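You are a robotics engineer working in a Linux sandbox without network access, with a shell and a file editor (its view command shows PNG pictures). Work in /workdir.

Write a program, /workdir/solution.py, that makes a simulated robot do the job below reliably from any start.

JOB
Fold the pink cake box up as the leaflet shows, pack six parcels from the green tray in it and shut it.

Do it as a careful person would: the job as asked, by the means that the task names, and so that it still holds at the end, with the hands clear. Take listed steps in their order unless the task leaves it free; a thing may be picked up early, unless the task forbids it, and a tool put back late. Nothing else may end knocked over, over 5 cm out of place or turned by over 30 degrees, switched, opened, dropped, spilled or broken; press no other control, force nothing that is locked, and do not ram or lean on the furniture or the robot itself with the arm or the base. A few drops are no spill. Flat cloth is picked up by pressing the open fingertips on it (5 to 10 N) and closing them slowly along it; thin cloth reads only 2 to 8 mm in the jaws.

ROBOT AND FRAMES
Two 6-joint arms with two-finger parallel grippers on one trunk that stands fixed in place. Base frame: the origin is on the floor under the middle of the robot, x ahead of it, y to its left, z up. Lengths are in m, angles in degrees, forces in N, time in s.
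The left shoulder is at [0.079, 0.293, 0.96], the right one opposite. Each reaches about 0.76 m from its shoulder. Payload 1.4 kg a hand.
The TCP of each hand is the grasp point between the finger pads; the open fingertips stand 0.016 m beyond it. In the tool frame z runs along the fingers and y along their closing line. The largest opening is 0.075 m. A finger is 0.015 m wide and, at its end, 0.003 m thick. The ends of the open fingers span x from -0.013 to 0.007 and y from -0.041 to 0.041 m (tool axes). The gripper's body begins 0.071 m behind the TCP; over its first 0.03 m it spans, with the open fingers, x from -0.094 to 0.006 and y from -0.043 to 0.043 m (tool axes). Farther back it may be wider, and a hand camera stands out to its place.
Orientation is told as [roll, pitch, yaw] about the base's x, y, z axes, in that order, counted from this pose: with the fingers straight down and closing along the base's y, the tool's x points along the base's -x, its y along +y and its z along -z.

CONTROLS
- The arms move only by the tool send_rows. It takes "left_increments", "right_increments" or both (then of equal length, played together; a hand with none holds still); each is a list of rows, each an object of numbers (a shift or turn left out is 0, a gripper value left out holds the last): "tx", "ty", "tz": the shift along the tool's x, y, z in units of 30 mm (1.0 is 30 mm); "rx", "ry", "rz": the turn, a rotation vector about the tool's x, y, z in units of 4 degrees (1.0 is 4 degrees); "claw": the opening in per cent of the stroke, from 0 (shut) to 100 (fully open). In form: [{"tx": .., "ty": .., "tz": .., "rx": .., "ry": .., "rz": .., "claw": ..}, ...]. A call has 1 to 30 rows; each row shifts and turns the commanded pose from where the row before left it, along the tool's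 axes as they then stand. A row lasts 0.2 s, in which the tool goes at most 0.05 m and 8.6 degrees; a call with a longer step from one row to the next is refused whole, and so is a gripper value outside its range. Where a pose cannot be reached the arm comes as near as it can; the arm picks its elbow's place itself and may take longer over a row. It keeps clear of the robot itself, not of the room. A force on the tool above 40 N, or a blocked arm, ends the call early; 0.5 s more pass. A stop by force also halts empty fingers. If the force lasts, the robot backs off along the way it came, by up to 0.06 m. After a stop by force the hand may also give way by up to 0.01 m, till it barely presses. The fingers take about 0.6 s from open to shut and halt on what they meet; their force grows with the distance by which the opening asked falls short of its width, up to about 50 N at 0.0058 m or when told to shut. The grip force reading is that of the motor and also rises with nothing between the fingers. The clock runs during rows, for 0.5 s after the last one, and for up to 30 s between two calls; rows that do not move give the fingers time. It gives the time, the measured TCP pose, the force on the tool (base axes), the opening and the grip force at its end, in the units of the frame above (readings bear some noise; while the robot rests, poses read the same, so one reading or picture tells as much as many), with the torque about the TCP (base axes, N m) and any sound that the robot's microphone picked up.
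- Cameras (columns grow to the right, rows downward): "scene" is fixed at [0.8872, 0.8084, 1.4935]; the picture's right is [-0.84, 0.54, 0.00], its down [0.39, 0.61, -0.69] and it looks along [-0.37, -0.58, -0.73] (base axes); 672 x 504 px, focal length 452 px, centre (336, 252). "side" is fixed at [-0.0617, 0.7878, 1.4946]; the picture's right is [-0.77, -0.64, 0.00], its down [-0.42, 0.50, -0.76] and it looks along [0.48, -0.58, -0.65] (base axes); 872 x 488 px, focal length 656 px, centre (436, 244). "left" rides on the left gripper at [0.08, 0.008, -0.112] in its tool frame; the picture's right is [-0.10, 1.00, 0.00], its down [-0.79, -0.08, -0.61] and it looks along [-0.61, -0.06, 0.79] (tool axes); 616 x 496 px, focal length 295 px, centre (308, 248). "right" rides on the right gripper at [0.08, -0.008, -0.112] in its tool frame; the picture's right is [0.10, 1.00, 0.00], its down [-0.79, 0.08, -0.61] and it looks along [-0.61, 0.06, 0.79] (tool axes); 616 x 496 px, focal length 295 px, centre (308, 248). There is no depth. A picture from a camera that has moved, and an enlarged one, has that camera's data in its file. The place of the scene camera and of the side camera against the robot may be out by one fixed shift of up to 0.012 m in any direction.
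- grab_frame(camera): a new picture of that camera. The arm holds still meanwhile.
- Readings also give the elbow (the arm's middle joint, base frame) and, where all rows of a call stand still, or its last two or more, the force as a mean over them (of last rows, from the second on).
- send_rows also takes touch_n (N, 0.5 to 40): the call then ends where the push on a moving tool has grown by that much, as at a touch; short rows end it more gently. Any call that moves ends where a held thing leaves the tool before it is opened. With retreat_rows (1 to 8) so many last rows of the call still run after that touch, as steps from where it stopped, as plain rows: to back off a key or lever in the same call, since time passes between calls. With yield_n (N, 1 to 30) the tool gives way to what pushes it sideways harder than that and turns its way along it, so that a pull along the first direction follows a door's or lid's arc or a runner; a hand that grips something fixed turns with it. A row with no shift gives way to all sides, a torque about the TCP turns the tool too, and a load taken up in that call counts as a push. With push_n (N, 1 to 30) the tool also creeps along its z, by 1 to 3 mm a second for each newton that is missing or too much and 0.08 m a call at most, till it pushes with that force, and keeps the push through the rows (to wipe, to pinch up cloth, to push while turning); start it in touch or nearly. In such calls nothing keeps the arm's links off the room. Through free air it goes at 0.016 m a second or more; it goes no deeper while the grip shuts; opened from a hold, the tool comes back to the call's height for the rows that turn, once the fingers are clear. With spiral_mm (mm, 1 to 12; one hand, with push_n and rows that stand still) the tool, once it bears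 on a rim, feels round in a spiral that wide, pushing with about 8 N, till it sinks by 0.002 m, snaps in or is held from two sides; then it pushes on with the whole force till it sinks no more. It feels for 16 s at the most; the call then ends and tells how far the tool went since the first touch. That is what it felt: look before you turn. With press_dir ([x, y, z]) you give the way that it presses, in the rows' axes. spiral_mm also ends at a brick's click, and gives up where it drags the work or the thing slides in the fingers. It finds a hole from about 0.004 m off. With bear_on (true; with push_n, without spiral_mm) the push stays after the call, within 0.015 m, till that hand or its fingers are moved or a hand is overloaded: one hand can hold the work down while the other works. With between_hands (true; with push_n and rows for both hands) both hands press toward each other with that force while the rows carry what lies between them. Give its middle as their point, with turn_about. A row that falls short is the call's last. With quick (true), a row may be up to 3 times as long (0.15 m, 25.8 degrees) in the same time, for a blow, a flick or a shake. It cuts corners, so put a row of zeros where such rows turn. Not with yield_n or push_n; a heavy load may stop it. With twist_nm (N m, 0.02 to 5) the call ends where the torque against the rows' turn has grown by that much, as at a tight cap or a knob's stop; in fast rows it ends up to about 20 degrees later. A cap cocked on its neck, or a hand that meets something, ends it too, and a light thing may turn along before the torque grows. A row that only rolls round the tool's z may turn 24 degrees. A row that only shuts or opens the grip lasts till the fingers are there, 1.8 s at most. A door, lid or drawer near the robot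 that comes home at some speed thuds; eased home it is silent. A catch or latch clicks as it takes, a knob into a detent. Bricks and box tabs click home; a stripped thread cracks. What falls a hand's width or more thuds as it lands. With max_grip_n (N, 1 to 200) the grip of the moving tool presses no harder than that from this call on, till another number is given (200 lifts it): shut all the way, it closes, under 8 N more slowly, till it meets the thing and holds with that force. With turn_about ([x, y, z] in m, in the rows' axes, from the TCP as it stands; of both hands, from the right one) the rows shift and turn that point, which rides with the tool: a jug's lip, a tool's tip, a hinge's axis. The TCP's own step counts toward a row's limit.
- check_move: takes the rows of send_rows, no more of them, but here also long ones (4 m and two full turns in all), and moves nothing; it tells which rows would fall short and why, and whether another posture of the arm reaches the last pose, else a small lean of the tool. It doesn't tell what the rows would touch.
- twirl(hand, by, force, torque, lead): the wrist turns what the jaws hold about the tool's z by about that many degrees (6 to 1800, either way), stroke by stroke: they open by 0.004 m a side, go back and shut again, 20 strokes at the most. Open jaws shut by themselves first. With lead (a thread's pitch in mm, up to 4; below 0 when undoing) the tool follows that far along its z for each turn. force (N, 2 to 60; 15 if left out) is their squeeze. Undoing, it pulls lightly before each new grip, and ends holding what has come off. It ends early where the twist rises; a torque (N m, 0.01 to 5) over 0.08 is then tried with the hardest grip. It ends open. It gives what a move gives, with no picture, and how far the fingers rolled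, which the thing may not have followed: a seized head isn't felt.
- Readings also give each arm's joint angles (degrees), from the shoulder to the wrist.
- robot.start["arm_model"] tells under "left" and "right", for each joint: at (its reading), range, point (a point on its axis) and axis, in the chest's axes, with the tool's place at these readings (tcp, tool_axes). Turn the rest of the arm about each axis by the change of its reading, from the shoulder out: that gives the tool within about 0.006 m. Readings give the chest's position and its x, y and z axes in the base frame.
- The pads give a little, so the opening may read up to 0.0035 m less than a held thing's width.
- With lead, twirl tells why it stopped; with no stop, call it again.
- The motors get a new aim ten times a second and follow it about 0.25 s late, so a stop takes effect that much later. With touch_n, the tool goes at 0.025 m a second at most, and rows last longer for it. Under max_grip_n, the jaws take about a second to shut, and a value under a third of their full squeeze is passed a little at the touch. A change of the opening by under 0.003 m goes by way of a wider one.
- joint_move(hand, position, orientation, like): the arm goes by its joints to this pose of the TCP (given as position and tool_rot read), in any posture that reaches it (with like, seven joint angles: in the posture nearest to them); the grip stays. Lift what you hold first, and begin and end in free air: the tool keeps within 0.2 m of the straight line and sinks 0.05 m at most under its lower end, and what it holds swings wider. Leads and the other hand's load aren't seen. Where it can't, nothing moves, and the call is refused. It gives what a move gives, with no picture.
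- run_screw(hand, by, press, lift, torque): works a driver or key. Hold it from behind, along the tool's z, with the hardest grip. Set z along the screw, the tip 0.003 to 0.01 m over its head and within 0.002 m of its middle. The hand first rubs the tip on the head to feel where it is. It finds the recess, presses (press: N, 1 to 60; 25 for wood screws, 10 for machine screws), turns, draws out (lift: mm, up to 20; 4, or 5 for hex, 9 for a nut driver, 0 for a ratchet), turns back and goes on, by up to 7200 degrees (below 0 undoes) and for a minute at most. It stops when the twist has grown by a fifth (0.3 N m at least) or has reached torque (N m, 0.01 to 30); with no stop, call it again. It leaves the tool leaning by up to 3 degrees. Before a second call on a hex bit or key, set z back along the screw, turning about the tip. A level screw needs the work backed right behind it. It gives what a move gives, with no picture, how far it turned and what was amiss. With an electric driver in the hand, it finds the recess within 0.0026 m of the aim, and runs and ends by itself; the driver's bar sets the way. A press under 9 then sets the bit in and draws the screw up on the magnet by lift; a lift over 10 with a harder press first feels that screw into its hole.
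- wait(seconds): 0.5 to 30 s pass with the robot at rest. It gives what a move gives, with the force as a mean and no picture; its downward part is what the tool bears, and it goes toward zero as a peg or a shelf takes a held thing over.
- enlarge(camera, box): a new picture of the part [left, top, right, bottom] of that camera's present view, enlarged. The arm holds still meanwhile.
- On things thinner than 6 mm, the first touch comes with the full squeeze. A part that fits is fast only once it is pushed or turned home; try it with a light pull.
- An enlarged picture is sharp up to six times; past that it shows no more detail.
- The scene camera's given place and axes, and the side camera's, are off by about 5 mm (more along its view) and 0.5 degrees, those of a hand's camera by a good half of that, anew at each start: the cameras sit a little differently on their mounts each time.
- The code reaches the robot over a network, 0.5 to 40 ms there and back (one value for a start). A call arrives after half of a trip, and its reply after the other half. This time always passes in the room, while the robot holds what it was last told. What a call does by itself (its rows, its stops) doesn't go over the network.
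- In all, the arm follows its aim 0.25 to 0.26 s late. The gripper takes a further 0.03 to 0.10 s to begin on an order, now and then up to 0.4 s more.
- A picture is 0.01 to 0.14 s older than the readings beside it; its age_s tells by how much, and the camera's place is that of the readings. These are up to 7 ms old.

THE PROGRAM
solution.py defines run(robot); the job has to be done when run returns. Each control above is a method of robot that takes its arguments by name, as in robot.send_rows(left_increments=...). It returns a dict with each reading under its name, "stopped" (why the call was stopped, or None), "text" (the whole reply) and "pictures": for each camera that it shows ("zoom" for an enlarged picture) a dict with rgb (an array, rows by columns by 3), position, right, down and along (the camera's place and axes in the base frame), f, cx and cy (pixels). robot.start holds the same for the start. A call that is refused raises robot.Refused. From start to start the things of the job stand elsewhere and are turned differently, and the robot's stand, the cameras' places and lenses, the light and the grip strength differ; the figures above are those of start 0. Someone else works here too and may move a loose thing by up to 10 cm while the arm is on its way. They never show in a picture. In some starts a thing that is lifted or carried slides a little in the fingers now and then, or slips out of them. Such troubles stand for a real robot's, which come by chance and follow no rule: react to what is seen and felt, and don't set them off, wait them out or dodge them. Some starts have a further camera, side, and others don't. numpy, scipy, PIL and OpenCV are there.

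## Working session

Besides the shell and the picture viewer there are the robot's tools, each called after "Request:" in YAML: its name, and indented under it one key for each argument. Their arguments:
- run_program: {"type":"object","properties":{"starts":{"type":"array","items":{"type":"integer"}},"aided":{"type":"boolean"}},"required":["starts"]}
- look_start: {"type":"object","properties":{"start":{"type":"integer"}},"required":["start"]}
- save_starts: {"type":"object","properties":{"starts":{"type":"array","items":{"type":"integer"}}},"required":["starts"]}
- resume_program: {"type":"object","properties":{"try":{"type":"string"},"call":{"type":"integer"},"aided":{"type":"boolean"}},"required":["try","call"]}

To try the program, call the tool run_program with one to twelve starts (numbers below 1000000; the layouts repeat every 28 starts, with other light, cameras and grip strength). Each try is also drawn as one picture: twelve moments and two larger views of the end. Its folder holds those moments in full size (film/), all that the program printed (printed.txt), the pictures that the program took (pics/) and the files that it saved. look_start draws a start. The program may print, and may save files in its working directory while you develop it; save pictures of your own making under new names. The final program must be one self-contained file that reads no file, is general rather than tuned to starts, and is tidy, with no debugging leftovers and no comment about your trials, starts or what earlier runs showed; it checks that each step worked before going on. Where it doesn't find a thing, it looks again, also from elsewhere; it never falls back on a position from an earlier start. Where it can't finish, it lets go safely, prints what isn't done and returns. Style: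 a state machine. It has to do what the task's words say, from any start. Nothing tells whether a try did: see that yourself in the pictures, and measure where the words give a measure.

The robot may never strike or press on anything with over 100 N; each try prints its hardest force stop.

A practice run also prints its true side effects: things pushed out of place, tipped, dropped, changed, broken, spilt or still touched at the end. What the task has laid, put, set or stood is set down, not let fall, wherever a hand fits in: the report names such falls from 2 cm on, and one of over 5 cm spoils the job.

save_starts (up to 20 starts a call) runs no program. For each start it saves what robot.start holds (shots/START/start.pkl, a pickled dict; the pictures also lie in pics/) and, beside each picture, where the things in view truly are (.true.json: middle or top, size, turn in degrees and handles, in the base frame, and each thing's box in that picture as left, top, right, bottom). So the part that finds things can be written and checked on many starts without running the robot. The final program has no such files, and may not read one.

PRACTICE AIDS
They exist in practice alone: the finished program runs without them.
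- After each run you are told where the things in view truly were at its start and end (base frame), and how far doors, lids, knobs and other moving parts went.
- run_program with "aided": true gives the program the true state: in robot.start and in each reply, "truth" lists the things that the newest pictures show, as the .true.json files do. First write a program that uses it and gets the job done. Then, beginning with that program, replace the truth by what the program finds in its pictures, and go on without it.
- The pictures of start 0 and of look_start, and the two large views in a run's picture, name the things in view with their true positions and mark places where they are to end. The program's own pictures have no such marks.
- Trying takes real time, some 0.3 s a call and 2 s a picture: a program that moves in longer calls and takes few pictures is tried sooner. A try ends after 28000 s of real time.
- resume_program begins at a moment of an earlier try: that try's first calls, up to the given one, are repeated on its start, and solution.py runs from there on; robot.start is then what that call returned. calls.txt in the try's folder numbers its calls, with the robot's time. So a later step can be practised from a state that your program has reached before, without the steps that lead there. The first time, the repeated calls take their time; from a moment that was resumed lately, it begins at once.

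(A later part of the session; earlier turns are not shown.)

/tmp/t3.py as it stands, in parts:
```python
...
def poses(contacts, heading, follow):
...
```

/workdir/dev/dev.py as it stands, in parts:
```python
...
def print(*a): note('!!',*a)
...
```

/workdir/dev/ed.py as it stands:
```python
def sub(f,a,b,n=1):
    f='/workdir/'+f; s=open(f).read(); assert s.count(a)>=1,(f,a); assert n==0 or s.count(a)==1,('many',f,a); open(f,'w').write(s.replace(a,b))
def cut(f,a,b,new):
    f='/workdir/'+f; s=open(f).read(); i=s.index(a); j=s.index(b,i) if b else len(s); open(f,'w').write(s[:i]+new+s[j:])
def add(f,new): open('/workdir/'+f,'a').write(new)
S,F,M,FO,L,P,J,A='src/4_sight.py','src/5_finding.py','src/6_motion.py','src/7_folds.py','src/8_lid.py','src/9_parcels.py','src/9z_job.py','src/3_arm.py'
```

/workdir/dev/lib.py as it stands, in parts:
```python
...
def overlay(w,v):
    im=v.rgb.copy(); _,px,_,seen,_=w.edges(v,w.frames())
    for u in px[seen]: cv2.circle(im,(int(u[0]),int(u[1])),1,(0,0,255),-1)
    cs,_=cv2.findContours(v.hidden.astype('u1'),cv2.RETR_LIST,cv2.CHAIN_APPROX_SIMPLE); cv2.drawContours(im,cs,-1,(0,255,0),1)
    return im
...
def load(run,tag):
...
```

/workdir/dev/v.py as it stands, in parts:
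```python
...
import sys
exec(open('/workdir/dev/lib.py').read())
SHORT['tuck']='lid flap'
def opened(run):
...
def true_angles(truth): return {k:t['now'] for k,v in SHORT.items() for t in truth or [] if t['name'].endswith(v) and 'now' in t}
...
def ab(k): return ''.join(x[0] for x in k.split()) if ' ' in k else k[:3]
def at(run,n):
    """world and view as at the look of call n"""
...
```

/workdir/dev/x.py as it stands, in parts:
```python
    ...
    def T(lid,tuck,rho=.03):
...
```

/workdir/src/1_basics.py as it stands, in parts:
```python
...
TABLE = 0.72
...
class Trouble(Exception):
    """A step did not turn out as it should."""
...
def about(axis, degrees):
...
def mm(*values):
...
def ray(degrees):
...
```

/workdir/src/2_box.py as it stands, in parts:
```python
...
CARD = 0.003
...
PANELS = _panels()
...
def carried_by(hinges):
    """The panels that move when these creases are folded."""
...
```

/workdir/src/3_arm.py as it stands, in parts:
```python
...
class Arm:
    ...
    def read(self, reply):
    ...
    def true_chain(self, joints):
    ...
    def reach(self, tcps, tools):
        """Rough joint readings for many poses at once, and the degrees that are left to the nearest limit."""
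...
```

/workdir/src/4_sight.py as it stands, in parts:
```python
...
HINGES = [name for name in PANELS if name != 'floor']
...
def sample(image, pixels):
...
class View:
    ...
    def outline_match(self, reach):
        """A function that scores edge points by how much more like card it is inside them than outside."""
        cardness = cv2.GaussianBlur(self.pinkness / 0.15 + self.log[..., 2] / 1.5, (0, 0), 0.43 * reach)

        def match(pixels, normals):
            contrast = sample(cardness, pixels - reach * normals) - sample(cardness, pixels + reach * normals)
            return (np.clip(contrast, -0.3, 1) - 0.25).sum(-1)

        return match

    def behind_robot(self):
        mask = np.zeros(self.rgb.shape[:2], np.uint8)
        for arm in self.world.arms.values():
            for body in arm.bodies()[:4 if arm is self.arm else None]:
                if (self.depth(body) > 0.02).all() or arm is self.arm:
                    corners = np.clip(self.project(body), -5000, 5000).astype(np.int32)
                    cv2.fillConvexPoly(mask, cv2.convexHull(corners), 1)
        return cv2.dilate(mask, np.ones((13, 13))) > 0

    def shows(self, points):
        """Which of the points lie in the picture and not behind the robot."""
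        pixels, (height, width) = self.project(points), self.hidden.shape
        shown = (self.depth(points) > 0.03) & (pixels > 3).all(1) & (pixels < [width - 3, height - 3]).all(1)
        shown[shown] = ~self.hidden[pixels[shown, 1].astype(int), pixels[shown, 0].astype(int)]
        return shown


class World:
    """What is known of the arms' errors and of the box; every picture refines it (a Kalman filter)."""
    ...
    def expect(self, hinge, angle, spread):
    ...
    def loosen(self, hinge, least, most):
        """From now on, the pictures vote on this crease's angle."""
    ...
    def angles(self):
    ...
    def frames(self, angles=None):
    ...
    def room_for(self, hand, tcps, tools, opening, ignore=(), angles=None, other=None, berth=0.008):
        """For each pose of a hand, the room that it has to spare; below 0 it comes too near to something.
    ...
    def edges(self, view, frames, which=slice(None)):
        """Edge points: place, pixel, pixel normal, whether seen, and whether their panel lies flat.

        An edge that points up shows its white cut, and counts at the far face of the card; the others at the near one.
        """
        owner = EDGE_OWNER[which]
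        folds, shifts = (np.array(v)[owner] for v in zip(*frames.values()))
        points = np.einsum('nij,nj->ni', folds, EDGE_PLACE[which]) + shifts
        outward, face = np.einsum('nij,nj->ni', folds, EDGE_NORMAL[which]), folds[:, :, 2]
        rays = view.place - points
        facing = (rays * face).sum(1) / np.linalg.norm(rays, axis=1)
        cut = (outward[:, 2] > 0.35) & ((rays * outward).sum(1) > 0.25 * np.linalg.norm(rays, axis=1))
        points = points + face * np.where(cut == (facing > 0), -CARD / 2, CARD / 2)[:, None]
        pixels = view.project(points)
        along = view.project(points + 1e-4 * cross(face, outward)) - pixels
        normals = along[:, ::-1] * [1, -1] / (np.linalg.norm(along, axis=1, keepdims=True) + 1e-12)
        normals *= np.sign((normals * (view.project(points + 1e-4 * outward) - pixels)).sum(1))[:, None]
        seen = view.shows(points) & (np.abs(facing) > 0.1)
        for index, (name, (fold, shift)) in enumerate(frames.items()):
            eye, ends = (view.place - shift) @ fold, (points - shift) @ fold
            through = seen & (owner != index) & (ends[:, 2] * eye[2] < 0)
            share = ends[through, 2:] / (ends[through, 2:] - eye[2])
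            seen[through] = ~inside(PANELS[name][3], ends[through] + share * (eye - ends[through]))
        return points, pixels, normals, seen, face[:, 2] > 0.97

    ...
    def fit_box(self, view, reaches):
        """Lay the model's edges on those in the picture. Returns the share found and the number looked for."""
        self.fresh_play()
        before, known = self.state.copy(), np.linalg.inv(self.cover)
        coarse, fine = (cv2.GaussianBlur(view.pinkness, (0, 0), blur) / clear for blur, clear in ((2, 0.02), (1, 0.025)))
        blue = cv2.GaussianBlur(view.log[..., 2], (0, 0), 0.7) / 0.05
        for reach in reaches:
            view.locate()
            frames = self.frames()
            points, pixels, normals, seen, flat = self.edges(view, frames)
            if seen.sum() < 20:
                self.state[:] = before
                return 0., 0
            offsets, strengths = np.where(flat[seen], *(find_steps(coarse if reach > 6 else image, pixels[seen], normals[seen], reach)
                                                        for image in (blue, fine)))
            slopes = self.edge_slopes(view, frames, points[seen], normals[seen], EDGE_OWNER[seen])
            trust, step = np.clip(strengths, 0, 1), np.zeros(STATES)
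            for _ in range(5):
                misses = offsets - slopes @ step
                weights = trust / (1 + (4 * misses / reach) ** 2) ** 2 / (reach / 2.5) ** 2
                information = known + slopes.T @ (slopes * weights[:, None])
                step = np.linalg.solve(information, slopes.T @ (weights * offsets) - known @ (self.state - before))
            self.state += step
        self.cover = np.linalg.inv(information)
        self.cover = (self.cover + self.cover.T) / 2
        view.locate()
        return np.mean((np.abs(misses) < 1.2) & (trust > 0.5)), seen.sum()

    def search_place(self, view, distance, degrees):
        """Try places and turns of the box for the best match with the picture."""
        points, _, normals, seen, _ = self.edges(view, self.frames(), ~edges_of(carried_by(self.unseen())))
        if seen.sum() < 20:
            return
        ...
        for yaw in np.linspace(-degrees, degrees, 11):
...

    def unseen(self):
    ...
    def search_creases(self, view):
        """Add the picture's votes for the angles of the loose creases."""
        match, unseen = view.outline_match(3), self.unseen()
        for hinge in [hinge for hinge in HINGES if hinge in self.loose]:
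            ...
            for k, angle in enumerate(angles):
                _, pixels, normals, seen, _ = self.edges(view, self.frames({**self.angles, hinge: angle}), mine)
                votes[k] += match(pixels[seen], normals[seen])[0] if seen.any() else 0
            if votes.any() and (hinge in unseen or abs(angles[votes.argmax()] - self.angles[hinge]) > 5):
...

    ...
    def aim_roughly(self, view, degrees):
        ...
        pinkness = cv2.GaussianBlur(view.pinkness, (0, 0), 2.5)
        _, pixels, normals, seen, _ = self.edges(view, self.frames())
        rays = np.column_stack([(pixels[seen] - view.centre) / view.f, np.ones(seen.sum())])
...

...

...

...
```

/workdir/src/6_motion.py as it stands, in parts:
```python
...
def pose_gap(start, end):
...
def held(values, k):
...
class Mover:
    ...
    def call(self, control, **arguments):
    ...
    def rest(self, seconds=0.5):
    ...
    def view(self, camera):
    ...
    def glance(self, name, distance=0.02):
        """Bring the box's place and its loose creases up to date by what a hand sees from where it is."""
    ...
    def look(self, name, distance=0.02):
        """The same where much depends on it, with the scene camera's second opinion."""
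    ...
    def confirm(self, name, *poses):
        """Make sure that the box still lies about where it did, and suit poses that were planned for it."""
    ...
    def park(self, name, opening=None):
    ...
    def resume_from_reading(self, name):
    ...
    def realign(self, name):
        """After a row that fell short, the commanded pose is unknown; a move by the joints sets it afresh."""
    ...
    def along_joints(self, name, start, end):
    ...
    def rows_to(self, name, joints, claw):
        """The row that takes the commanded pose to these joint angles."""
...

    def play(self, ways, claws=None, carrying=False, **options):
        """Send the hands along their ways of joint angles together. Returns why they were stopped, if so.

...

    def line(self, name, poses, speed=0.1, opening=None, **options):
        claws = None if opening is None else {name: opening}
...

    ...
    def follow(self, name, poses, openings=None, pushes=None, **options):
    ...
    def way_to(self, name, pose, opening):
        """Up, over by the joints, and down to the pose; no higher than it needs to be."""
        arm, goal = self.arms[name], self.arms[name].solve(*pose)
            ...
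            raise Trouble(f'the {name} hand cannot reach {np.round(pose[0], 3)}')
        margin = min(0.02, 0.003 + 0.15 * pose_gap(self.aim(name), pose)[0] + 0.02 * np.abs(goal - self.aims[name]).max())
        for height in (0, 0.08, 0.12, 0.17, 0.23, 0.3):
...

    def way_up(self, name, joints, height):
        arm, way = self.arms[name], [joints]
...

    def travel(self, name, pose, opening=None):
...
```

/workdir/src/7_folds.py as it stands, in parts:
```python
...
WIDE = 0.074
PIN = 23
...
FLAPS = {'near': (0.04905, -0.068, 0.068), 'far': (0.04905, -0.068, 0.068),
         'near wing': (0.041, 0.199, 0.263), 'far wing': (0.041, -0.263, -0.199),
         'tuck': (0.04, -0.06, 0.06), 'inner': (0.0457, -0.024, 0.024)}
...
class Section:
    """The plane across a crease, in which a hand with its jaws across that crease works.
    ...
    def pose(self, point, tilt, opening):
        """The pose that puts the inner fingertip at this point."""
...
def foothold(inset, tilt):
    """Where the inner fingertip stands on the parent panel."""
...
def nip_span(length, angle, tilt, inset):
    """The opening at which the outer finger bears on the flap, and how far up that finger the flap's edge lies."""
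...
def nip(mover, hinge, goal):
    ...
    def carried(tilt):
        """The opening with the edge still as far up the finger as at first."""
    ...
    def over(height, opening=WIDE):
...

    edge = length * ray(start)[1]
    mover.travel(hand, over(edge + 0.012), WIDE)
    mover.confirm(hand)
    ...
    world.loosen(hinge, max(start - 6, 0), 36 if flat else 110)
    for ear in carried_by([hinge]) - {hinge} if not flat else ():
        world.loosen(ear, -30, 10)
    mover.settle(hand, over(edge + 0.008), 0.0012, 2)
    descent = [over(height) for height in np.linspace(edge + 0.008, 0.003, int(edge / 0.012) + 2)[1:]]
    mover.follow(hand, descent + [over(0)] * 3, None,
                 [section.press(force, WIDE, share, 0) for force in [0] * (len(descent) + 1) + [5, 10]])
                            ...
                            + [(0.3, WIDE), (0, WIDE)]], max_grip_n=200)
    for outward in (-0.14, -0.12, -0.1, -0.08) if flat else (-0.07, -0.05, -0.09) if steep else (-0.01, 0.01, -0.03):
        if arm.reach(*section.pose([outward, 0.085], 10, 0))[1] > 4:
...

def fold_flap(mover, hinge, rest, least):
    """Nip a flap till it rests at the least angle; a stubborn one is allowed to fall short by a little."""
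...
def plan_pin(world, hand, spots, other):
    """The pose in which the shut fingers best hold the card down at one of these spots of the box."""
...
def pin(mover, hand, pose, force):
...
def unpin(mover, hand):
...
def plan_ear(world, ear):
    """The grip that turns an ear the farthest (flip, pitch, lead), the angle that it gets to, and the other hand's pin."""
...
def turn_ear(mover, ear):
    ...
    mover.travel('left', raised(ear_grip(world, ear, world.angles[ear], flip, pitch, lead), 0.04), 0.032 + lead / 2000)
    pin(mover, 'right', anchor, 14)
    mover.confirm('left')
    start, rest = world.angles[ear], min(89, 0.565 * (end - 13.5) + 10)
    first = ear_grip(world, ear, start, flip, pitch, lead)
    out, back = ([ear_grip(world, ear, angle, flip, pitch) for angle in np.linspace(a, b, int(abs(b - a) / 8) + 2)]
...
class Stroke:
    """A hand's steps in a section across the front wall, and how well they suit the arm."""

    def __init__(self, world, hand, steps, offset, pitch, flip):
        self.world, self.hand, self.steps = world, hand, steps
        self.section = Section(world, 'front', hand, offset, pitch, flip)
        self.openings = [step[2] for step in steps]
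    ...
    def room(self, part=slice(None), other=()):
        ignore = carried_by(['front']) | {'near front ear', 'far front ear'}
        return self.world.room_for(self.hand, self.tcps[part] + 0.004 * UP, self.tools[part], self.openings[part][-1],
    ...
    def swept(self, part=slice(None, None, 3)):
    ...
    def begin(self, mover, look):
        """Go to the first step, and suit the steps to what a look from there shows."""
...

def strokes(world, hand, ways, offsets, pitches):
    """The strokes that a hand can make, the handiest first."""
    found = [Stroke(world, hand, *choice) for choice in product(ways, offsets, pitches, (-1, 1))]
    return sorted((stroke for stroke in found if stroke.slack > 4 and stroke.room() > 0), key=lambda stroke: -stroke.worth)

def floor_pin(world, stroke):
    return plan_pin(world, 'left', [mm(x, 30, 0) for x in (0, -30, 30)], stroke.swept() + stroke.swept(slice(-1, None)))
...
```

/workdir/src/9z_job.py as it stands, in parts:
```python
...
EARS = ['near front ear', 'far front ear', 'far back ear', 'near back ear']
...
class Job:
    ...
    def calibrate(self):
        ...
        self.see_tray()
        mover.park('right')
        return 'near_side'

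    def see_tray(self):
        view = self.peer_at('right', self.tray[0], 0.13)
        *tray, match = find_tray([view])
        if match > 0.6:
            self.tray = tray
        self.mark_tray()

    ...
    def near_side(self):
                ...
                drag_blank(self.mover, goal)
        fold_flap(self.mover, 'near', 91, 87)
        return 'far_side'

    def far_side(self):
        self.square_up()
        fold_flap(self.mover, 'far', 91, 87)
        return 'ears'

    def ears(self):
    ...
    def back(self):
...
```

View /tmp/a.png

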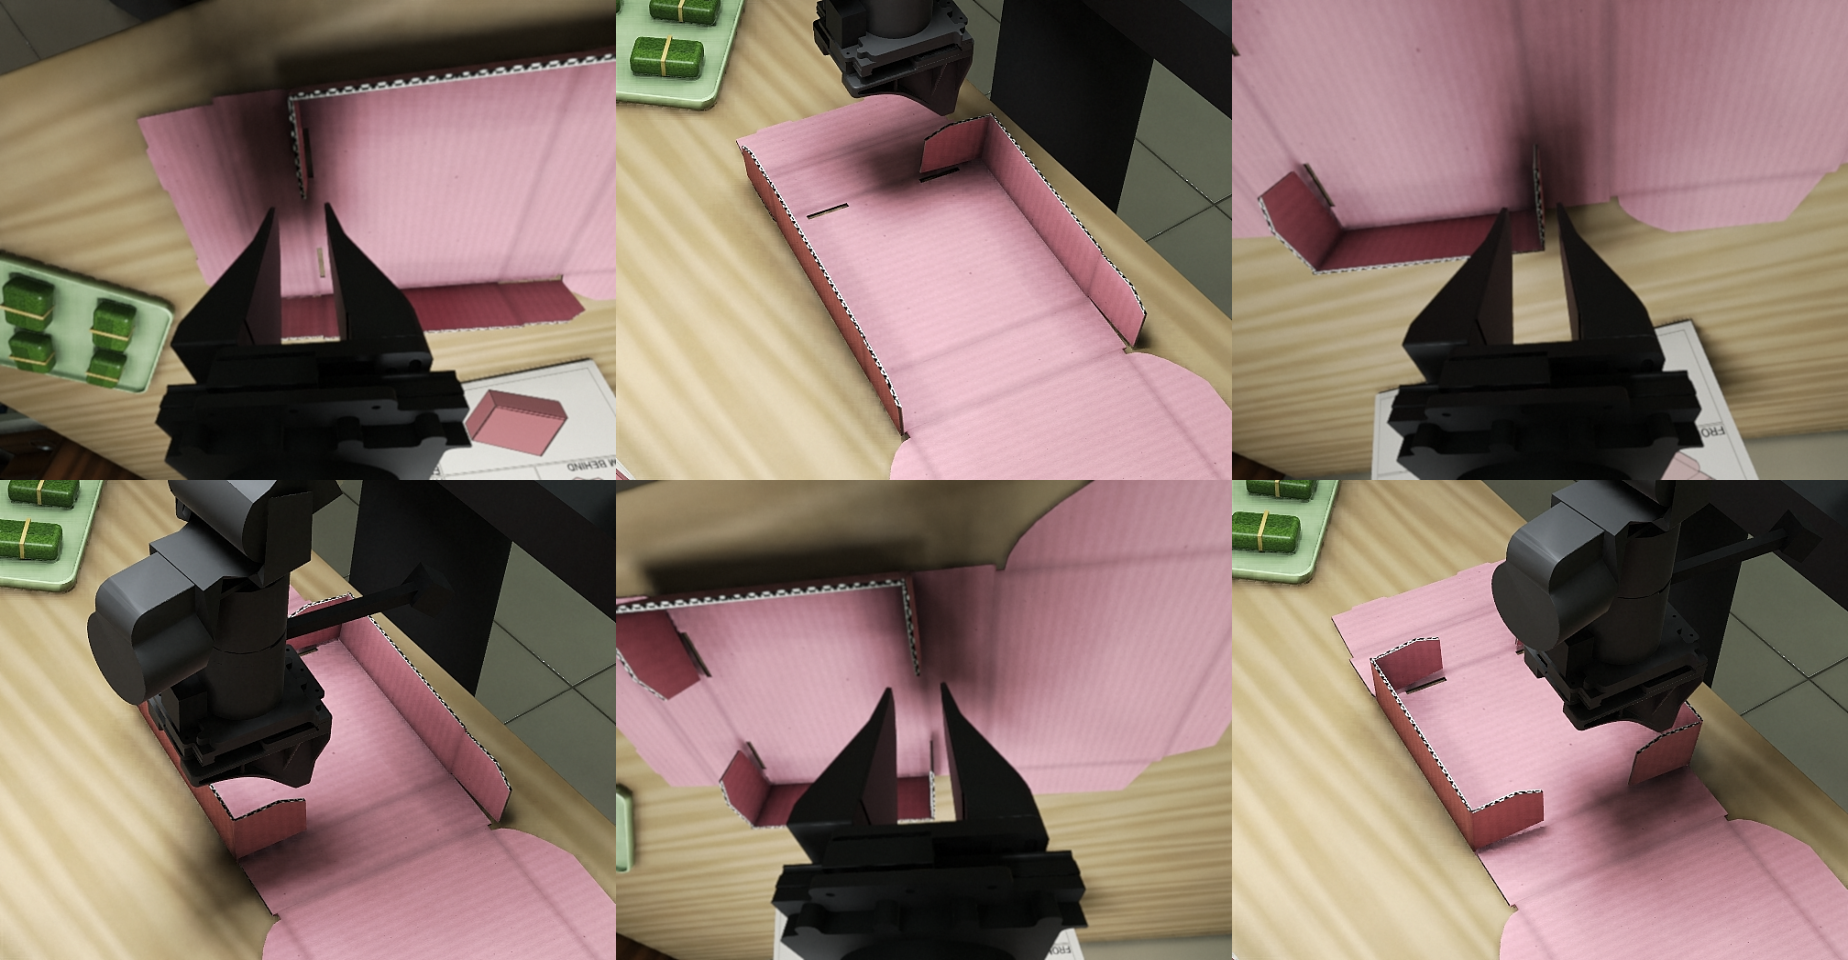

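```bash
cd /workdir
python3 - <<'E'
exec(open('/workdir/dev/ed.py').read())
sub(S,'''        return match

''','''        return match

    def flap_match(self):
        """The same for a raised flap, which may be seen against card: by its shade, or by its corrugated cut edge."""
        cardness = cv2.GaussianBlur(self.pinkness / 0.15 + self.log[..., 2] / 1.5, (0, 0), 1.3)
        green = self.log[..., 1]
        shade = cv2.GaussianBlur(green, (0, 0), 1.3) / 0.5
        grain = np.abs(cv2.GaussianBlur(green, (0, 0), 0.6) - cv2.GaussianBlur(green, (0, 0), 2))
        grain = cv2.GaussianBlur(grain, (0, 0), 1.5) / 0.12

        def match(pixels, normals, cut):
            within, beyond = pixels - 3 * normals, pixels + 3 * normals
            cues = [sample(cardness, within) - sample(cardness, beyond), sample(shade, beyond) - sample(shade, within),
                    cut * sample(grain, pixels - normals)]
            return (np.clip(np.max(cues, 0), 0, 1) - 0.4).sum()

        return match

''')
sub(S,"and whether their panel lies flat.","whether their panel lies flat, and whether their cut shows.")
sub(S,"seen = view.shows(points) & (np.abs(facing) > 0.1)","seen = view.shows(points) & (cut | (np.abs(facing) > 0.1))")
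sub(S,"return points, pixels, normals, seen, face[:, 2] > 0.97","return points, pixels, normals, seen, face[:, 2] > 0.97, cut")
sub(S,"points, pixels, normals, seen, flat = self.edges(view, frames)","points, pixels, normals, seen, flat, _ = self.edges(view, frames)")
sub(S,"points, _, normals, seen, _ = self.edges(view, self.frames(), ~","points, _, normals, seen, *_ = self.edges(view, self.frames(), ~")
sub(S,"_, pixels, normals, seen, _ = self.edges(view, self.frames())","_, pixels, normals, seen, *_ = self.edges(view, self.frames())")
sub(S,"match, unseen = view.outline_match(3), self.unseen()","match, unseen = view.flap_match(), self.unseen()")
sub(S,"_, pixels, normals, seen, _ = self.edges(view, self.frames({**self.angles, hinge: angle}), mine)","_, pixels, normals, seen, _, cut = self.edges(view, self.frames({**self.angles, hinge: angle}), mine)")
sub(S,"match(pixels[seen], normals[seen])[0] if seen.any()","match(pixels[seen], normals[seen], cut[seen]) if seen.any()")
sub('dev/lib.py',"_,px,_,seen,_=w.edges","_,px,_,seen,*_=w.edges")
E
grep -n "\.edges(" src/*.py | grep -v 4_sight
cat > /tmp/votes.py <<'E'
__name__='x'
exec(open('/workdir/dev/v.py').read())
import sys
for run in sys.argv[1:]:
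    d,st,log,L=opened(run); T={}; out=[]
    tr={e['n']:true_angles(e['reply'].get('truth')) for e in log}; last={}; cur={}
    for e in log: cur={**cur,**tr[e['n']]}; last[e['n']]=cur
    for l in L:
        if not l['loose'] or l['n']>330: continue
        fresh=[h for h,(a,vt) in l['loose'].items() if not vt.any()]
        if l['cam']=='scene': fresh=prev
        prev=fresh
        if not fresh: continue
        w,v,e=at(run,l['n']); T=last[l['n']]
        for h,a in T.items():
            if h not in fresh and h in HINGES: w.expect(h,a,2)
        w.loose={h:(l['loose'][h][0],l['loose'][h][1]*0) for h in fresh}
        if l['cam']!='scene': w.search_place(v,.02,5)
        w.search_creases(v); vo={h:(a[vt.argmax()],vt.max()) for h,(a,vt) in w.loose.items()}
        sh=w.fit_box(v,(8,5,5,3,3,3))
        print(run[-2:],l['n'],l['cam'][0],'%.2f'%sh[0],*['%s %.0f[%.0f]>%.0f(%.0f)'%(ab(h),*vo[h],w.angles[h],T.get(h,np.nan)) for h in vo])
E
python3 /tmp/votes.py 069_start0 069_start5
```

```text
t0 50 l 1.00 nea 2[33]>0(0)
t0 51 s 0.92 nea 0[62]>-0(0)
t0 63 l 0.96 nea 14[33]>16(15)
t0 64 s 0.96 nea 10[63]>14(15)
t0 78 l 0.96 nfe -30[0]>-10(0) nea 18[21]>17(23) nbe 10[1]>10(0)
t0 79 s 0.92 nea 24[43]>24(23) nfe -4[8]>-0(0) nbe -8[20]>-3(0)
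t0 93 l 0.89 nfe -30[0]>-10(0) nea 66[15]>63(62) nbe 2[2]>1(0)
t0 94 s 0.86 nea 64[24]>63(62) nfe 2[-0]>0(0) nbe -6[15]>-2(0)
t0 109 l 0.85 nea 85[26]>83(82) nfe -20[2]>-20(-0) nbe 10[1]>10(-0)
t0 110 s 0.89 nfe -30[0]>1(-0) nea 87[26]>83(82) nbe -2[11]>-1(-0)
t0 125 l 0.78 nea 89[25]>87(86) nfe -26[2]>-25(-4) nbe 10[1]>10(-4)
t0 126 s 0.92 nfe -30[0]>-25(-4) nea 85[31]>86(86) nbe -6[16]>-5(-4)
t0 149 l 0.93 far 6[31]>7(7)
t0 150 s 0.90 far 6[56]>7(7)
t0 161 l 0.84 far 21[32]>24(24)
t0 162 s 0.85 far 21[52]>25(24)
t0 176 l 0.75 ffe -30[0]>-10(0) far 65[22]>61(60) fbe 6[0]>6(0)
t0 177 s 0.82 far 63[42]>60(60) ffe 2[12]>0(0) fbe -2[15]>0(0)
t0 191 l 0.64 fbe -30[0]>-10(1) far 84[27]>83(82) ffe -2[16]>-2(1)
t0 192 s 0.65 far 82[47]>82(82) ffe 0[20]>-1(1) fbe 4[16]>2(1)
t0 207 l 0.78 far 91[27]>83(82) ffe 0[11]>-1(-1) fbe -30[0]>-30(-1)
t0 208 s 0.64 far 83[58]>82(82) ffe -2[22]>-0(-1) fbe 2[14]>-1(-1)
t0 222 l 0.71 fbe -30[0]>-10(-1) far 91[27]>85(82) ffe 2[5]>-1(-1)
t0 223 s 0.61 far 85[39]>82(82) ffe 0[22]>0(-1) fbe 2[14]>1(-1)
t0 253 l 0.63 nfe 92[7]>93(89)
t0 254 s 0.64 nfe 90[11]>88(89)
t0 272 l 0.78 ffe 90[7]>93(89)
t0 273 s 0.66 ffe 2[10]>-1(89)
t0 290 l 0.68 fbe 84[7]>82(87)
t0 291 s 0.52 fbe 86[6]>83(87)
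t0 309 l 0.56 nbe 86[7]>85(89)
t0 310 s 0.60 nbe 46[5]>47(89)
t0 327 l 0.77 fbe 86[6]>85(89)
t0 328 s 0.37 fbe 2[2]>2(89)
t5 50 l 0.91 nea 18[35]>17(16)
t5 51 s 0.78 nea 16[44]>16(16)
t5 64 l 0.92 nbe -30[0]>-10(0) nea 40[22]>42(37) nfe -2[3]>-3(0)
t5 65 s 0.75 nea 42[18]>40(37) nfe -4[9]>-2(0) nbe 0[3]>2(0)
t5 80 l 0.82 nea 76[23]>76(73) nfe -26[-0]>-26(-0) nbe 0[2]>-0(0)
t5 81 s 0.63 nea 74[23]>76(73) nfe -2[8]>-3(-0) nbe 0[8]>-0(0)
t5 95 l 0.87 nea 89[23]>86(84) nfe -30[0]>-30(-3) nbe -6[5]>-4(-3)
t5 96 s 0.81 nea 85[37]>81(84) nfe -2[15]>-3(-3) nbe -2[17]>-2(-3)
t5 118 l 0.85 far 10[35]>10(12)
t5 119 s 0.96 far 16[58]>13(12)
t5 132 l 0.71 far 11[29]>11(18) ffe -30[3]>-30(0) fbe -30[2]>-30(0)
t5 133 s 0.85 fbe -30[0]>-30(0) far 13[19]>17(18) ffe 0[12]>0(0)
t5 147 l 0.71 ffe -30[0]>-10(0) far 35[21]>35(34) fbe -18[1]>-18(0)
t5 148 s 0.74 fbe -30[0]>-30(0) far 41[17]>36(34) ffe -2[10]>-1(0)
t5 163 l 0.55 far 78[24]>74(71) ffe 2[8]>1(0) fbe -30[0]>-30(0)
t5 164 s 0.63 far 72[40]>71(71) ffe 0[16]>-0(0) fbe -2[9]>-0(0)
t5 178 l 0.64 far 83[25]>78(78) ffe -2[1]>-2(-1) fbe -28[1]>-28(-1)
t5 179 s 0.60 far 83[28]>80(78) ffe -2[9]>-3(-1) fbe -22[8]>-23(-1)
t5 194 l 0.67 far 90[26]>86(86) ffe -8[1]>-7(-6) fbe -22[3]>-23(-6)
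t5 195 s 0.63 far 90[29]>87(86) ffe -8[8]>-7(-6) fbe -10[10]>-11(-6)
t5 225 l 0.74 nfe 90[8]>93(89)
t5 226 s 0.61 nfe 94[9]>93(89)
t5 244 l 0.81 ffe 90[8]>91(89)
t5 245 s 0.59 ffe 92[7]>92(89)
t5 263 l 0.77 fbe 82[8]>83(89)
t5 264 s 0.63 fbe 90[6]>91(89)
t5 282 l 0.74 nbe 86[8]>85(89)
t5 283 s 0.58 nbe 88[5]>91(89)
t5 302 l 0.75 nfe 90[8]>88(90)
t5 303 s 0.67 nfe 92[10]>89(90)
t5 320 l 0.79 ffe 90[8]>90(89)
t5 321 s 0.34 ffe 26[2]>26(89)
```

```bash
cd /workdir && grep -n "OUT OF\|!!\|STATE\|STOP" runs/069_start23/log.txt | cut -c1-150; python3 - <<'E'
import pickle,numpy as np
st,pics,log,L=pickle.load(open('/workdir/runs/069_start23/log.pkl','rb'))
print(st['arm_model']['left']['range'])
for e in log:
    if 130<=e['n']<=135: print(e['n'],e['call'],e['where'][:3],e['reply'].get('left_joint angles'),np.degrees(e['aims']['left']).round(1),[k for k in e['reply'] if not k.startswith(('left','right','chest'))])
for e in log:
    if e['call']=='joint_move': 
        p=[x for x in log if x['n']==e['n']-1][0]; h=e['args']['hand']; print(e['n'],h,[w[0] for w in e['where']],p['reply'].get(h+'_joint angles'),np.degrees(p['aims'][h]).round(1))
E
```

```text
1:0 STATE survey t=0 [0 0 0] 
3:0 STATE calibrate t=0 [551 254  37] 
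12:31 STATE near_side t=59 [550 253  38] 
22:75 STOP nip<fold_flap<near_side stopped in row 6 (left hand): the held thing left the tool; the comman
28:98 STATE far_side t=160 [448 262  33] nea=86 nfe=-8 nbe=-8
36:133 STOP realign<nip<fold_flap<far_side stopped (left hand): the held thing left the tool; the commanded pose 
43:164 STOP nip<fold_flap<far_side stopped in row 5 (left hand): the force on the tool passed its limit a
49:187 STATE ears t=297 [425 257  -9] nea=85 far=84 ffe=-4 nbe=-8 fbe=-4
53:199 !! Trying to fold the ears in: the near front ear is out of reach
54:199 STATE recover t=309 [439 250  -8] nea=86 far=84 nfe=-8 nbe=-8
56:202 STATE ears t=344 [438 253  -7] nea=86 far=84 nfe=-8 ffe=-4 nbe=-8 fbe=-4
57:202 !! Trying to fold the ears in: the near front ear is out of reach
58:202 STATE recover t=344 [438 253  -7] nea=86 far=84 nfe=-8 ffe=-4 nbe=-8 fbe=-4
60:205 STATE ears t=376 [439 253  -7] nea=86 far=84 nfe=-8 ffe=-4 nbe=-8 fbe=-4
64:216 !! Trying to fold the ears in: the near front ear is out of reach
65:216 STATE recover t=389 [439 251  -2] nea=86 far=84 nfe=-8 nbe=-8
67:219 STATE ears t=424 [437 251  -2] nea=86 far=84 nfe=-8 ffe=-4 nbe=-8 fbe=-4
75:251 OUT OF REACH travel<pin<turn_ear<ears
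76:252 !! Trying to fold the ears in: the right hand was stopped on its way (the arm did not follow)
77:252 STATE recover t=503 [436 257 -11] nea=86 far=84 nfe=89 ffe=-4 fbe=-4
78:253 OUT OF REACH let_go<recover
80:259 STATE ears t=517 [436 260 -11] nea=86 far=84 nfe=89 nbe=-8 fbe=-4
84:270 !! Trying to fold the ears in: the near front ear is out of reach
[[-148.0, 173.0], [-88.0, 118.0], [0.0, 0.0], [2.0, 175.0], [-88.0, 88.0], [2.0, 178.0], [-118.0, 118.0]]
130 send_rows [('call', 913), ('play', 1045), ('follow', 1082)] [3.5, 68.0, 0.0, 55.2, 55.8, 91.2, 85.1] [ 3.5 70.8 53.1 57.4 94.2 85.8] ['stopped', 'time', 'truth']
131 send_rows [('call', 913), ('play', 1045), ('follow', 1082)] [2.5, 46.7, 0.0, 103.4, 5.0, 89.0, 84.9] [  2.5  48.  103.6  13.5  92.6  83.4] ['stopped', 'time', 'truth']
132 send_rows [('call', 913), ('play', 1045), ('follow', 1082)] [1.2, 49.0, 0.0, 129.8, -52.5, 86.3, 85.5] [  1.4  48.4 131.2 -33.   89.1  82.5] ['stopped', 'time', 'truth']
133 joint_move [('call', 913), ('realign', 991), ('play', 1058)] [1.2, 48.8, 0.0, 129.7, -54.5, 85.8, 86.0] [  1.2  49.  129.8 -52.5  86.3  85.5] ['stopped', 'time', 'stopped (left hand)', 'truth']
134 wait [('call', 913), ('rest', 922), ('nip', 1314)] [1.2, 48.7, 0.0, 129.7, -54.5, 85.8, 86.0] [  1.2  49.  129.8 -52.5  86.3  85.5] ['stopped', 'time', 'truth']
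135 send_rows [('call', 913), ('play', 1045), ('follow', 1082)] [3.1, 49.8, 0.0, 73.2, 43.2, 89.6, 86.1] [ 3.2 51.4 71.  47.2 90.4 86. ] ['stopped', 'time', 'truth']
133 left ['call', 'realign', 'play', 'follow', 'nip', 'fold_flap', 'far_side'] [1.2, 49.0, 0.0, 129.8, -52.5, 86.3, 85.5] [  1.4  48.4 131.2 -33.   89.1  82.5]
252 right ['call', 'realign', 'play', 'travel', 'pin', 'turn_ear', 'ears'] [55.2, 20.0, 0.0, 79.5, 48.8, 94.3, -54.7] [ 60.3  21.8  88.7  34.9  94.6 -59.1]
254 left ['call', 'realign', 'play', 'let_go', 'recover'] [18.5, 61.8, 0.0, 53.8, 68.4, 90.1, 89.0] [18.5 60.7 55.3 67.3 90.1 89. ]
```

```bash
cd /workdir && cat > /tmp/a.py <<'E'
__name__='x'
exec(open('/workdir/dev/v.py').read())
d,st,log,L=opened('069_start23'); w=World(st)
for e in log:
    if 246<=e['n']<=253 and 'left_position' in e['reply']:
        w.state[:]=e['state']
        for a in w.arms.values(): a.read(e['reply'])
        r=w.arms['right']; p,R=r.pose; pa,Ra=r.true_chain(e['aims']['right'])[:2]
        print(e['n'],e['call'],[x[0] for x in e['where']][2:5],e['args'],'R',p,pa,'L',w.arms['left'].pose[0],np.degrees(w.arms['left'].joints).round(),w.room_for('right',np.array([p,pa]),np.array([R,Ra]),0,list(PANELS),berth=0)*1e3)
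E
python3 /tmp/a.py; cat dev/dry.py
```

```text
246 send_rows ['travel', 'park', 'turn_ear'] {'right_increments': 2} R [ 0.28 -0.42  0.93] [ 0.28 -0.42  0.93] L [0.37 0.18 0.81] [20. 36. 98. 50. 90.  7.] [194.04 192.  ]
247 wait ['glance', 'look', 'turn_ear'] {'seconds': 0.5} R [ 0.28 -0.42  0.93] [ 0.28 -0.42  0.93] L [0.37 0.18 0.81] [20. 36. 98. 50. 90.  7.] [193.97 192.  ]
250 send_rows ['travel', 'turn_ear', 'ears'] {'left_increments': 15, 'max_grip_n': 200} R [ 0.28 -0.42  0.93] [ 0.28 -0.42  0.93] L [0.51 0.11 0.8 ] [18. 61. 55. 67. 90. 89.] [193.48 191.94]
251 send_rows ['travel', 'pin', 'turn_ear'] {'right_increments': 30, 'max_grip_n': 200} R [0.36 0.06 1.02] [0.34 0.1  0.97] L [0.51 0.11 0.8 ] [18. 61. 55. 67. 90. 89.] [20.46 -0.93]
252 joint_move ['play', 'travel', 'pin'] {'hand': 'right', 'position': [0.3651, 0.0538, 1.0115], 'orientation': [-28.7, -14.5, 112.4], 'like': [55.2, 20.0, 0.0, 79.5, 48.8, 94.3, -54.7]} R [0.36 0.06 1.02] [0.36 0.07 1.02] L [0.51 0.11 0.8 ] [18. 61. 55. 67. 90. 89.] [20.38 20.38]
253 send_rows ['let_go', 'recover'] {'left_increments': 4} R [0.36 0.06 1.02] [0.36 0.07 1.02] L [0.51 0.11 0.79] [18. 62. 54. 68. 90. 89.] [21.11 20.56]
"""kinematic dry run: dry.py starts..."""
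import os,sys; os.environ['OMP_NUM_THREADS']=os.environ['OPENBLAS_NUM_THREADS']='1'
exec(open('/workdir/dev/lib.py').read()); cv2.setNumThreads(1)
import traceback
class Refused(Exception): pass
class Mock:
    Refused=Refused
    def __init__(s,k):
        s.start=start(k); s.w=World(s.start); s.A=s.w.arms; s.t=0; s.n=0; s.pics=0; s.open={h:.075 for h in s.A}; s.job=None; s.low=[]
    def reply(s,**x):
        r=dict(stopped=None,text='',time=s.t,**x); s.n+=1
        for h,a in s.A.items():
            p,R=a.chain(a.joints)[:2]; j=np.zeros(7); j[JOINTS]=np.degrees(a.joints)
            grip=s.job.state in('take','put') and s.open[h]<.001
            r.update({h+'_position':p,h+'_tool_rot':Rotation.from_matrix(R@FINGERS_DOWN).as_euler('xyz',degrees=True),h+'_joint angles':j,h+'_grip_width':.035 if grip else s.open[h],h+'_ft_force':[0,0,0],h+'_finger_force':20*grip})
        return r
    def send_rows(s,**a):
        n=0
        for h,arm in s.A.items():
            for row in a.get(h+'_increments',[]):
                if 'claw' in row: s.open[h]=row['claw']*.00075
            if h+'_increments' in a: n=len(a[h+'_increments']); arm.joints=s.job.mover.aims[h].copy()
        assert 0<n<=30; s.t+=.2*n+.5
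        return s.reply(**({'heard':'click'} if sys._getframe(4).f_code.co_name=='press_rim' else {}))
    def wait(s,seconds): s.t+=seconds; return s.reply()
    def joint_move(s,**a): return s.reply()
    def grab_frame(s,camera): s.pics+=1; return dict(pictures={camera:s.start['pictures'][camera]})
    def enlarge(s,camera,box): s.pics+=1; return dict(pictures={'zoom':s.start['pictures'][camera]})
def dry(k):
    global find_parcels,find_tray,print,parcel_near
    out=[]; print=lambda *a:out.append(' '.join(map(str,a))); R=Mock(k); job=R.job=Job(R); w=job.world
    A={h:0 for h in HINGES}; tray=thing(k,'green tray'); P=[Parcel(np.array(t['centre']),t['yaw']) for t in thing(k,'parcel')]
    def study(w,v,*a):
        for h in w.unseen():
            ang,votes=w.loose[h]
            if 'ear' in h: A[h]=-12 if ang[-1]<20 else 89
            elif h=='inner': A[h]=14
            elif h=='front': A[h]=45 if ang[0]<10 else 90
            elif h=='back': A[h]=20 if ang[0]<5 else 41
            else: A[h]=22 if A[h]<8 else 52 if A[h]<36 else 90
            w.expect(h,A[h],2); w.loose[h]=ang,votes+1
        return True
    World.study=study; World.fit_fingertips=lambda *a:2; World.__doc__=''
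    find_parcels=lambda v,m,r:[(p.place,p.yaw,1.2) for p in ([job.spot(i) for i in job.packed]+P)[:6]]
    parcel_near=lambda v,place,d:min(P+[job.goal_for(Hold('right',0,0,False))],key=lambda p:np.linalg.norm(p.place-place))._replace(place=place) if 0 else PN[0]
    PN=[None]; tp=globals().setdefault('_tp',take_parcel)
    def take(m,p,h): PN[0]=p; out.append(h.hand[0]+'%d'%h.pitch+'s'*(h.shift>0)+'L'*h.lengthwise); tp(m,p,h)
    globals()['take_parcel']=take
    job.see_tray=job.mark_tray; t0=time.time()
    try:
        while job.state!='done' and sum(job.setbacks.values())<4:
            s0=job.state; job.step()
            if s0 in('survey','near_side','far_side'): out.append(str((w.box_lie*[1e3,1e3,1]).round().astype(int)))
    except Exception: out.append(traceback.format_exc()[-700:])
    return '%d: %s | %s t=%.0f calls %d pics %d cpu %.0f'%(k,' '.join(out),job.state,R.t,R.n,R.pics,time.time()-t0)
if __name__=='__main__':
    from multiprocessing import Pool
    with Pool(2) as p:
        for r in p.imap(dry,[int(a) for a in sys.argv[1:]]): sys.stdout.write(r+'\n'); sys.stdout.flush()
```

```bash
cd /workdir && python3 - <<'E'
exec(open('/workdir/dev/ed.py').read())
cut(M,"    def play(self","    def line(self",'''    def play(self, ways, claws=None, carrying=False, insist=False, **options):
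        """Send the hands along their ways of joint angles together. Returns why they were stopped, if so.

        Card that gives way between the jaws is reported as a lost load; unless a load is carried, the rows go on.
        If insisted on, they also go on after a stop by force, which a fingertip that skids under its press brings about.
        """
        claws = {name: np.atleast_1d(claw) for name, claw in (claws or {}).items()}
        steps = [{name: (held(way, k), held(claws.get(name, [None]), k)) for name, way in ways.items()}
                 for k in range(max(map(len, ways.values())))]
        stops = 0
        while steps:
            rows = {name + '_increments': [self.rows_to(name, *step[name]) for step in steps[:30]] for name in steps[0]}
            reply = self.call('send_rows', **rows, **options)
            if stopped := reply['stopped']:
                stops, row = stops + 1, re.search(r'row (\\d+)', stopped)
                standing = {name: (aim, None) for name, aim in self.aims.items()}
                for name in self.arms:
                    self.resume_from_reading(name)
                if not row or stops > 3 or not ('left the tool' in stopped and not carrying or 'force' in stopped and insist):
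                    return stopped
                steps = [{**standing, **step} for step in steps[min(int(row[1]), len(steps)) - 1:]]
                steps = [{name: (self.aims[name] + share * (joints - self.aims[name]), None) for name, (joints, _) in steps[0].items()}
                         for share in (0.35, 0.7, 1)] + steps
                continue
            for name in steps[0]:
                distance, degrees = pose_gap(self.arms[name].command, self.arms[name].reading)
                if 'out of reach' in reply['text'] or distance > 0.13 or degrees > 40:
                    self.realign(name)
                    return 'the arm did not follow'
            steps = steps[30:]
        return None

''')
cut(M,"        margin = min(0.02, 0.003 + 0.15","    def way_up(",'''        best = np.inf, None
        for height in (0, 0.08, 0.12, 0.17, 0.23, 0.3):
            up, down = self.way_up(name, self.aims[name], height), self.way_up(name, goal, height)
            way = up + self.along_joints(name, up[-1], down[-1]) + down[-2::-1]
            tcps, tools = map(np.array, zip(*(arm.true_chain(joints)[:2] for joints in way)))
            room = self.world.room_for(name, tcps, tools, max(opening, arm.opening))
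            gone = np.r_[0, np.cumsum(np.linalg.norm(np.diff(tcps, axis=0), axis=1) + 0.03 * np.abs(np.diff(way, axis=0)).max(1))]
            wanted = np.minimum(np.minimum(room[0] + 0.2 * gone, room[-1] + 0.2 * (gone[-1] - gone)), 0.02)
            lack = np.square(np.maximum(wanted - room, 0)).sum()
            if lack + 1e-4 * height < best[0]:
                best = lack + 1e-4 * height, way[1:]
            if lack < 1e-5:
                break
        return best[1]

''')
sub(M,'''"""Up, over by the joints, and down to the pose; no higher than it needs to be."""''','''"""Up, over by the joints, and down to the pose, at the least height that keeps well clear of everything."""''')

# nip
sub(FO,'''    for ear in carried_by([hinge]) - {hinge} if not flat else ():
        world.loosen(ear, -30, 10)
''','')
sub(FO,'''    edge = length * ray(start)[1]
''','''    def follow(*rows, **options):
        mover.follow(hand, *rows, insist=True, **options)

    edge = length * ray(start)[1]
''')
cut(FO,"    mover.follow(hand, descent + [over(0)] * 3","    for outward in (-0.14",'''    follow(descent + [over(0)] * 3, None, [section.press(force, WIDE, share, 0) for force in [0] * (len(descent) + 1) + [5, 10]])
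    tilts = np.linspace(0, most, int(most / 4.5) + 2)
    if steep:
        upright = nip_span(length, min(goal, 90), 0, inset)[0] - 0.001
        openings = np.linspace(WIDE, upright, 7)[1:]
        follow([over(0, held(openings, k)) for k in range(7)], openings, [section.press(16, opening) for opening in openings])
        angles = np.r_[np.linspace(90, 100, len(tilts)), np.linspace(100, goal, max(int((goal - 100) / 4), 0) + 2)[1:]]
        tilts = np.r_[tilts, [most] * (len(angles) - len(tilts))]
        spans = np.array([nip_span(length, min(angle, goal), tilt, inset)[0] for angle, tilt in zip(angles, tilts)])
        for part in np.array_split(np.arange(len(tilts)), 3):
            follow([section.pose(foothold(inset, tilts[k]), tilts[k], spans[k]) for k in part], spans[part] - 0.0015,
                   [section.press(PIN, spans[k]) for k in part])
    else:
        follow([over(0, span - 0.001)] * 5, [span - 0.016],
               [section.press(force, span, share) for force in (13, 13, 13, 16, 19)], max_grip_n=9)
        spans = np.array([carried(tilt) for tilt in tilts]) + arm.opening - span
        for part in np.array_split(np.arange(len(tilts)), 1 if flat else 2):
            follow([section.pose(foothold(inset, tilts[k]), tilts[k], spans[k]) for k in part], [spans[part[-1]] - 0.007],
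                   [section.press(PIN, spans[k]) for k in part], max_grip_n=13 if flat else 7)
    if not flat:
        mover.rest(6 if goal > 130 and steep else 3)
    openings = np.r_[arm.opening, np.linspace(arm.opening, WIDE, int((WIDE - arm.opening) / 0.011) + 2)]
    tilts = np.linspace(most, 10, int(most / 8) + 2)[1:]
    follow([section.pose(foothold(inset, most), most, opening) for opening in openings]
           + [section.pose(foothold(inset, t) + [0, 0.003 * k], t, WIDE) for k, t in enumerate(tilts)]
           + [section.pose([-inset, height], 10, WIDE) for height in (0.035, 0.065)],
           openings, [section.press(force, opening, 0, 0) for force, opening in
                      [*zip(np.linspace(12, 7, len(openings)), openings), (4, WIDE), (0, WIDE)]], max_grip_n=200)
    if arm.opening < 0.06 or arm.pose[0][2] < TABLE + 0.05:
        raise Trouble(f'the hand has not come free of the {hinge} flap')
''')

# ears
sub(FO,'''    pin(mover, 'right', anchor, 14)
    mover.confirm('left')
''','''    pin(mover, 'right', anchor, 14)
    world.loosen(ear, world.angles[ear] - 16, world.angles[ear] + 16)
    mover.confirm('left')
''')
sub(FO,'''    mover.park('right')
    mover.look('left')


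# ---------------------------------------------------------------- the front wall
CREASE_MOMENT = 0.19


''','''    if not mover.glance('left'):
        raise Trouble('the box is not where it was')
    world.expect(ear, world.angles[ear], 4)


# ---------------------------------------------------------------- the front wall
''')

# strokes for any crease
sub(FO,'''    """A hand's steps in a section across the front wall, and how well they suit the arm."""

    def __init__(self, world, hand, steps, offset, pitch, flip):
        self.world, self.hand, self.steps = world, hand, steps
        self.section = Section(world, 'front', hand, offset, pitch, flip)''','''    """A hand's steps in a section across a wall, and how well they suit the arm."""

    def __init__(self, world, wall, hand, steps, offset, pitch, flip):
        self.world, self.hand, self.steps = world, hand, steps
        self.section = Section(world, wall, hand, offset, pitch, flip)''')
sub(FO,"ignore = carried_by(['front']) | {","ignore = carried_by([self.section.hinge]) | {")
sub(FO,"def strokes(world, hand, ways, offsets, pitches):","def strokes(world, hand, ways, offsets, pitches, wall='front'):")
sub(FO,"Stroke(world, hand, *choice)","Stroke(world, wall, hand, *choice)")
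sub(FO,'''def floor_pin(world, stroke):''','''def creasing_steps(start, tilt, press):
    """The shut fingers take a side wall over from outside, press it down firmly and let it come back."""
    def step(angle, force):
        lean = max(angle, 90 + tilt)
        tip = FLAPS['near'][0] * ray(angle) - 0.012 * ray(lean) + CARD / 2 * ray(lean - 90) + 0.003 * ray(tilt)
        return tip, tilt, 0., force * ray(angle + np.interp(angle, [90, 140], [90, 100])), 0.

    first = step(start, 0)[0] + 0.014 * ray(tilt)
    steps = [(first + up * ray(90 + min(tilt, 0)), tilt, 0., np.zeros(2), 0.) for up in (0.035, 0.018, 0)]
    steps += [step(angle, 4.5) for angle in np.linspace(start, 125, int((125 - start) / 7) + 2)]
    steps += [step(angle, np.interp(angle, [125, 146], [4.5, press])) for angle in (130, 134, 138, 142, 146)]
    steps += [step(angle, force) for angle, force in ((143, press / 2), (136, 3), (126, 2), (116, 1), (106, 0), (96, 0), (86, 0))]
    return steps + [(mm(*tip), tilt, 0., np.zeros(2), 0.) for tip in ((20, 45), (20, 65), (15, 85))]


def plan_crease(world, wall, press):
    ways = [creasing_steps(min(world.angles[wall], 80), tilt, press) for tilt in (-12, 0, 12, 24)]
    for stroke in strokes(world, 'left', ways, (0,), (0, 12, -12, 24, -24), wall)[:4]:
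        spots = [mm(x, y, 0) for x, y in ((0, -112), (-40, -112), (40, -112))]
        if anchor := plan_pin(world, 'right', spots, stroke.swept()):
            return stroke, anchor
    raise Trouble(f'the {wall} wall is out of reach')


def crease_wall(mover, wall, press):
    """Fold a side wall well past upright, so that it stays upright; the other hand holds the box."""
    world = mover.world
    stroke, anchor = plan_crease(world, wall, press)
    mover.travel('left', stroke.poses[0], 0.)
    pin(mover, 'right', anchor, 20)
    stroke.begin(mover, mover.confirm)
    world.loosen(wall, 40, 110)
    stroke.run(mover, 1, 3, -15, -10)
    mover.rest(6)
    stroke.run(mover, -10, None)
    unpin(mover, 'right')
    for ear in carried_by([wall]) - {wall}:
        world.expect(ear, -8, 5)
    look_across(mover, stroke.section, (-0.07, -0.05, -0.09))


def floor_pin(world, stroke):''')
cut(FO,"    for outward in (-0.14","def fold_flap(",'''    look_across(mover, section, (-0.14, -0.12, -0.1, -0.08) if flat else (-0.07, -0.05, -0.09) if steep else (-0.01, 0.01, -0.03))


def look_across(mover, section, places):
    """Look at a flap from the first of these places across its crease that the hand reaches."""
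    for outward in places:
        if mover.arms[section.hand].reach(*section.pose([outward, 0.085], 10, 0))[1] > 4:
            mover.travel(section.hand, section.pose([outward, 0.085], 10, 0), 0.)
            break
    mover.look(section.hand)


''')
sub(J,'''        fold_flap(self.mover, 'near', 91, 87)
        return 'far_side'
''','''        self.raise_side('near')
        return 'far_side'
''')
sub(J,'''        fold_flap(self.mover, 'far', 91, 87)
        return 'ears'
''','''        self.raise_side('far')
        return 'ears'

    def raise_side(self, wall):
        """A side wall that leans outward would hold its ears too high for the front wall to close over them."""
        world = self.world
        fold_flap(self.mover, wall, 66, 46)
        for press, least in ((13, 88), (18, 87), (23, 86)):
            if world.angles[wall] < least:
                crease_wall(self.mover, wall, press)
        if world.angles[wall] < 85:
            raise Trouble(f'the {wall} wall does not stay upright')
        world.expect(wall, world.angles[wall], 2)
''')
E
sed -i 's/A\[h\]=-12 if ang\[-1\]<20 else 89/A[h]=-8 if ang[-1]<30 else 89/' dev/dry.py
cat > /tmp/a.py <<'E'
__name__='x'
exec(open('/workdir/dev/v.py').read())
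d,st,log,L=opened('069_start23'); w=World(st); e=[e for e in log if e['n']<=199 and 'left_position' in e['reply']][-1]
w.state[:]=e['state']
for a in w.arms.values(): a.read(e['reply'])
c=pickle.loads(pickle.load(open(d+'/checks.pkl','rb'))[199]); w.blocks=c['blocks']
for h in HINGES: w.expect(h,90 if h in('near','far') else -8 if 'ear' in h else 0,1)
for x,y in ((.40,.22),(.42,.23),(.45,.2),(.45,.22),(.45,.24),(.45,.26),(.45,.28)):
  for yaw in(-20,-12,-5,3):
    w.box_lie=x,y,yaw; s=''
    for ear in EARS:
        try: p=plan_ear(w,ear); s+=' %d/%d/%d/%.0f'%p[:4]
        except Trouble: s+=' -------'
    print(x,y,yaw,s)
E
time python3 /tmp/a.py
```

```text
Still running in the background as job /tmp/bash_jobs.1000/a8147dc977a9 (pid 10147).
```

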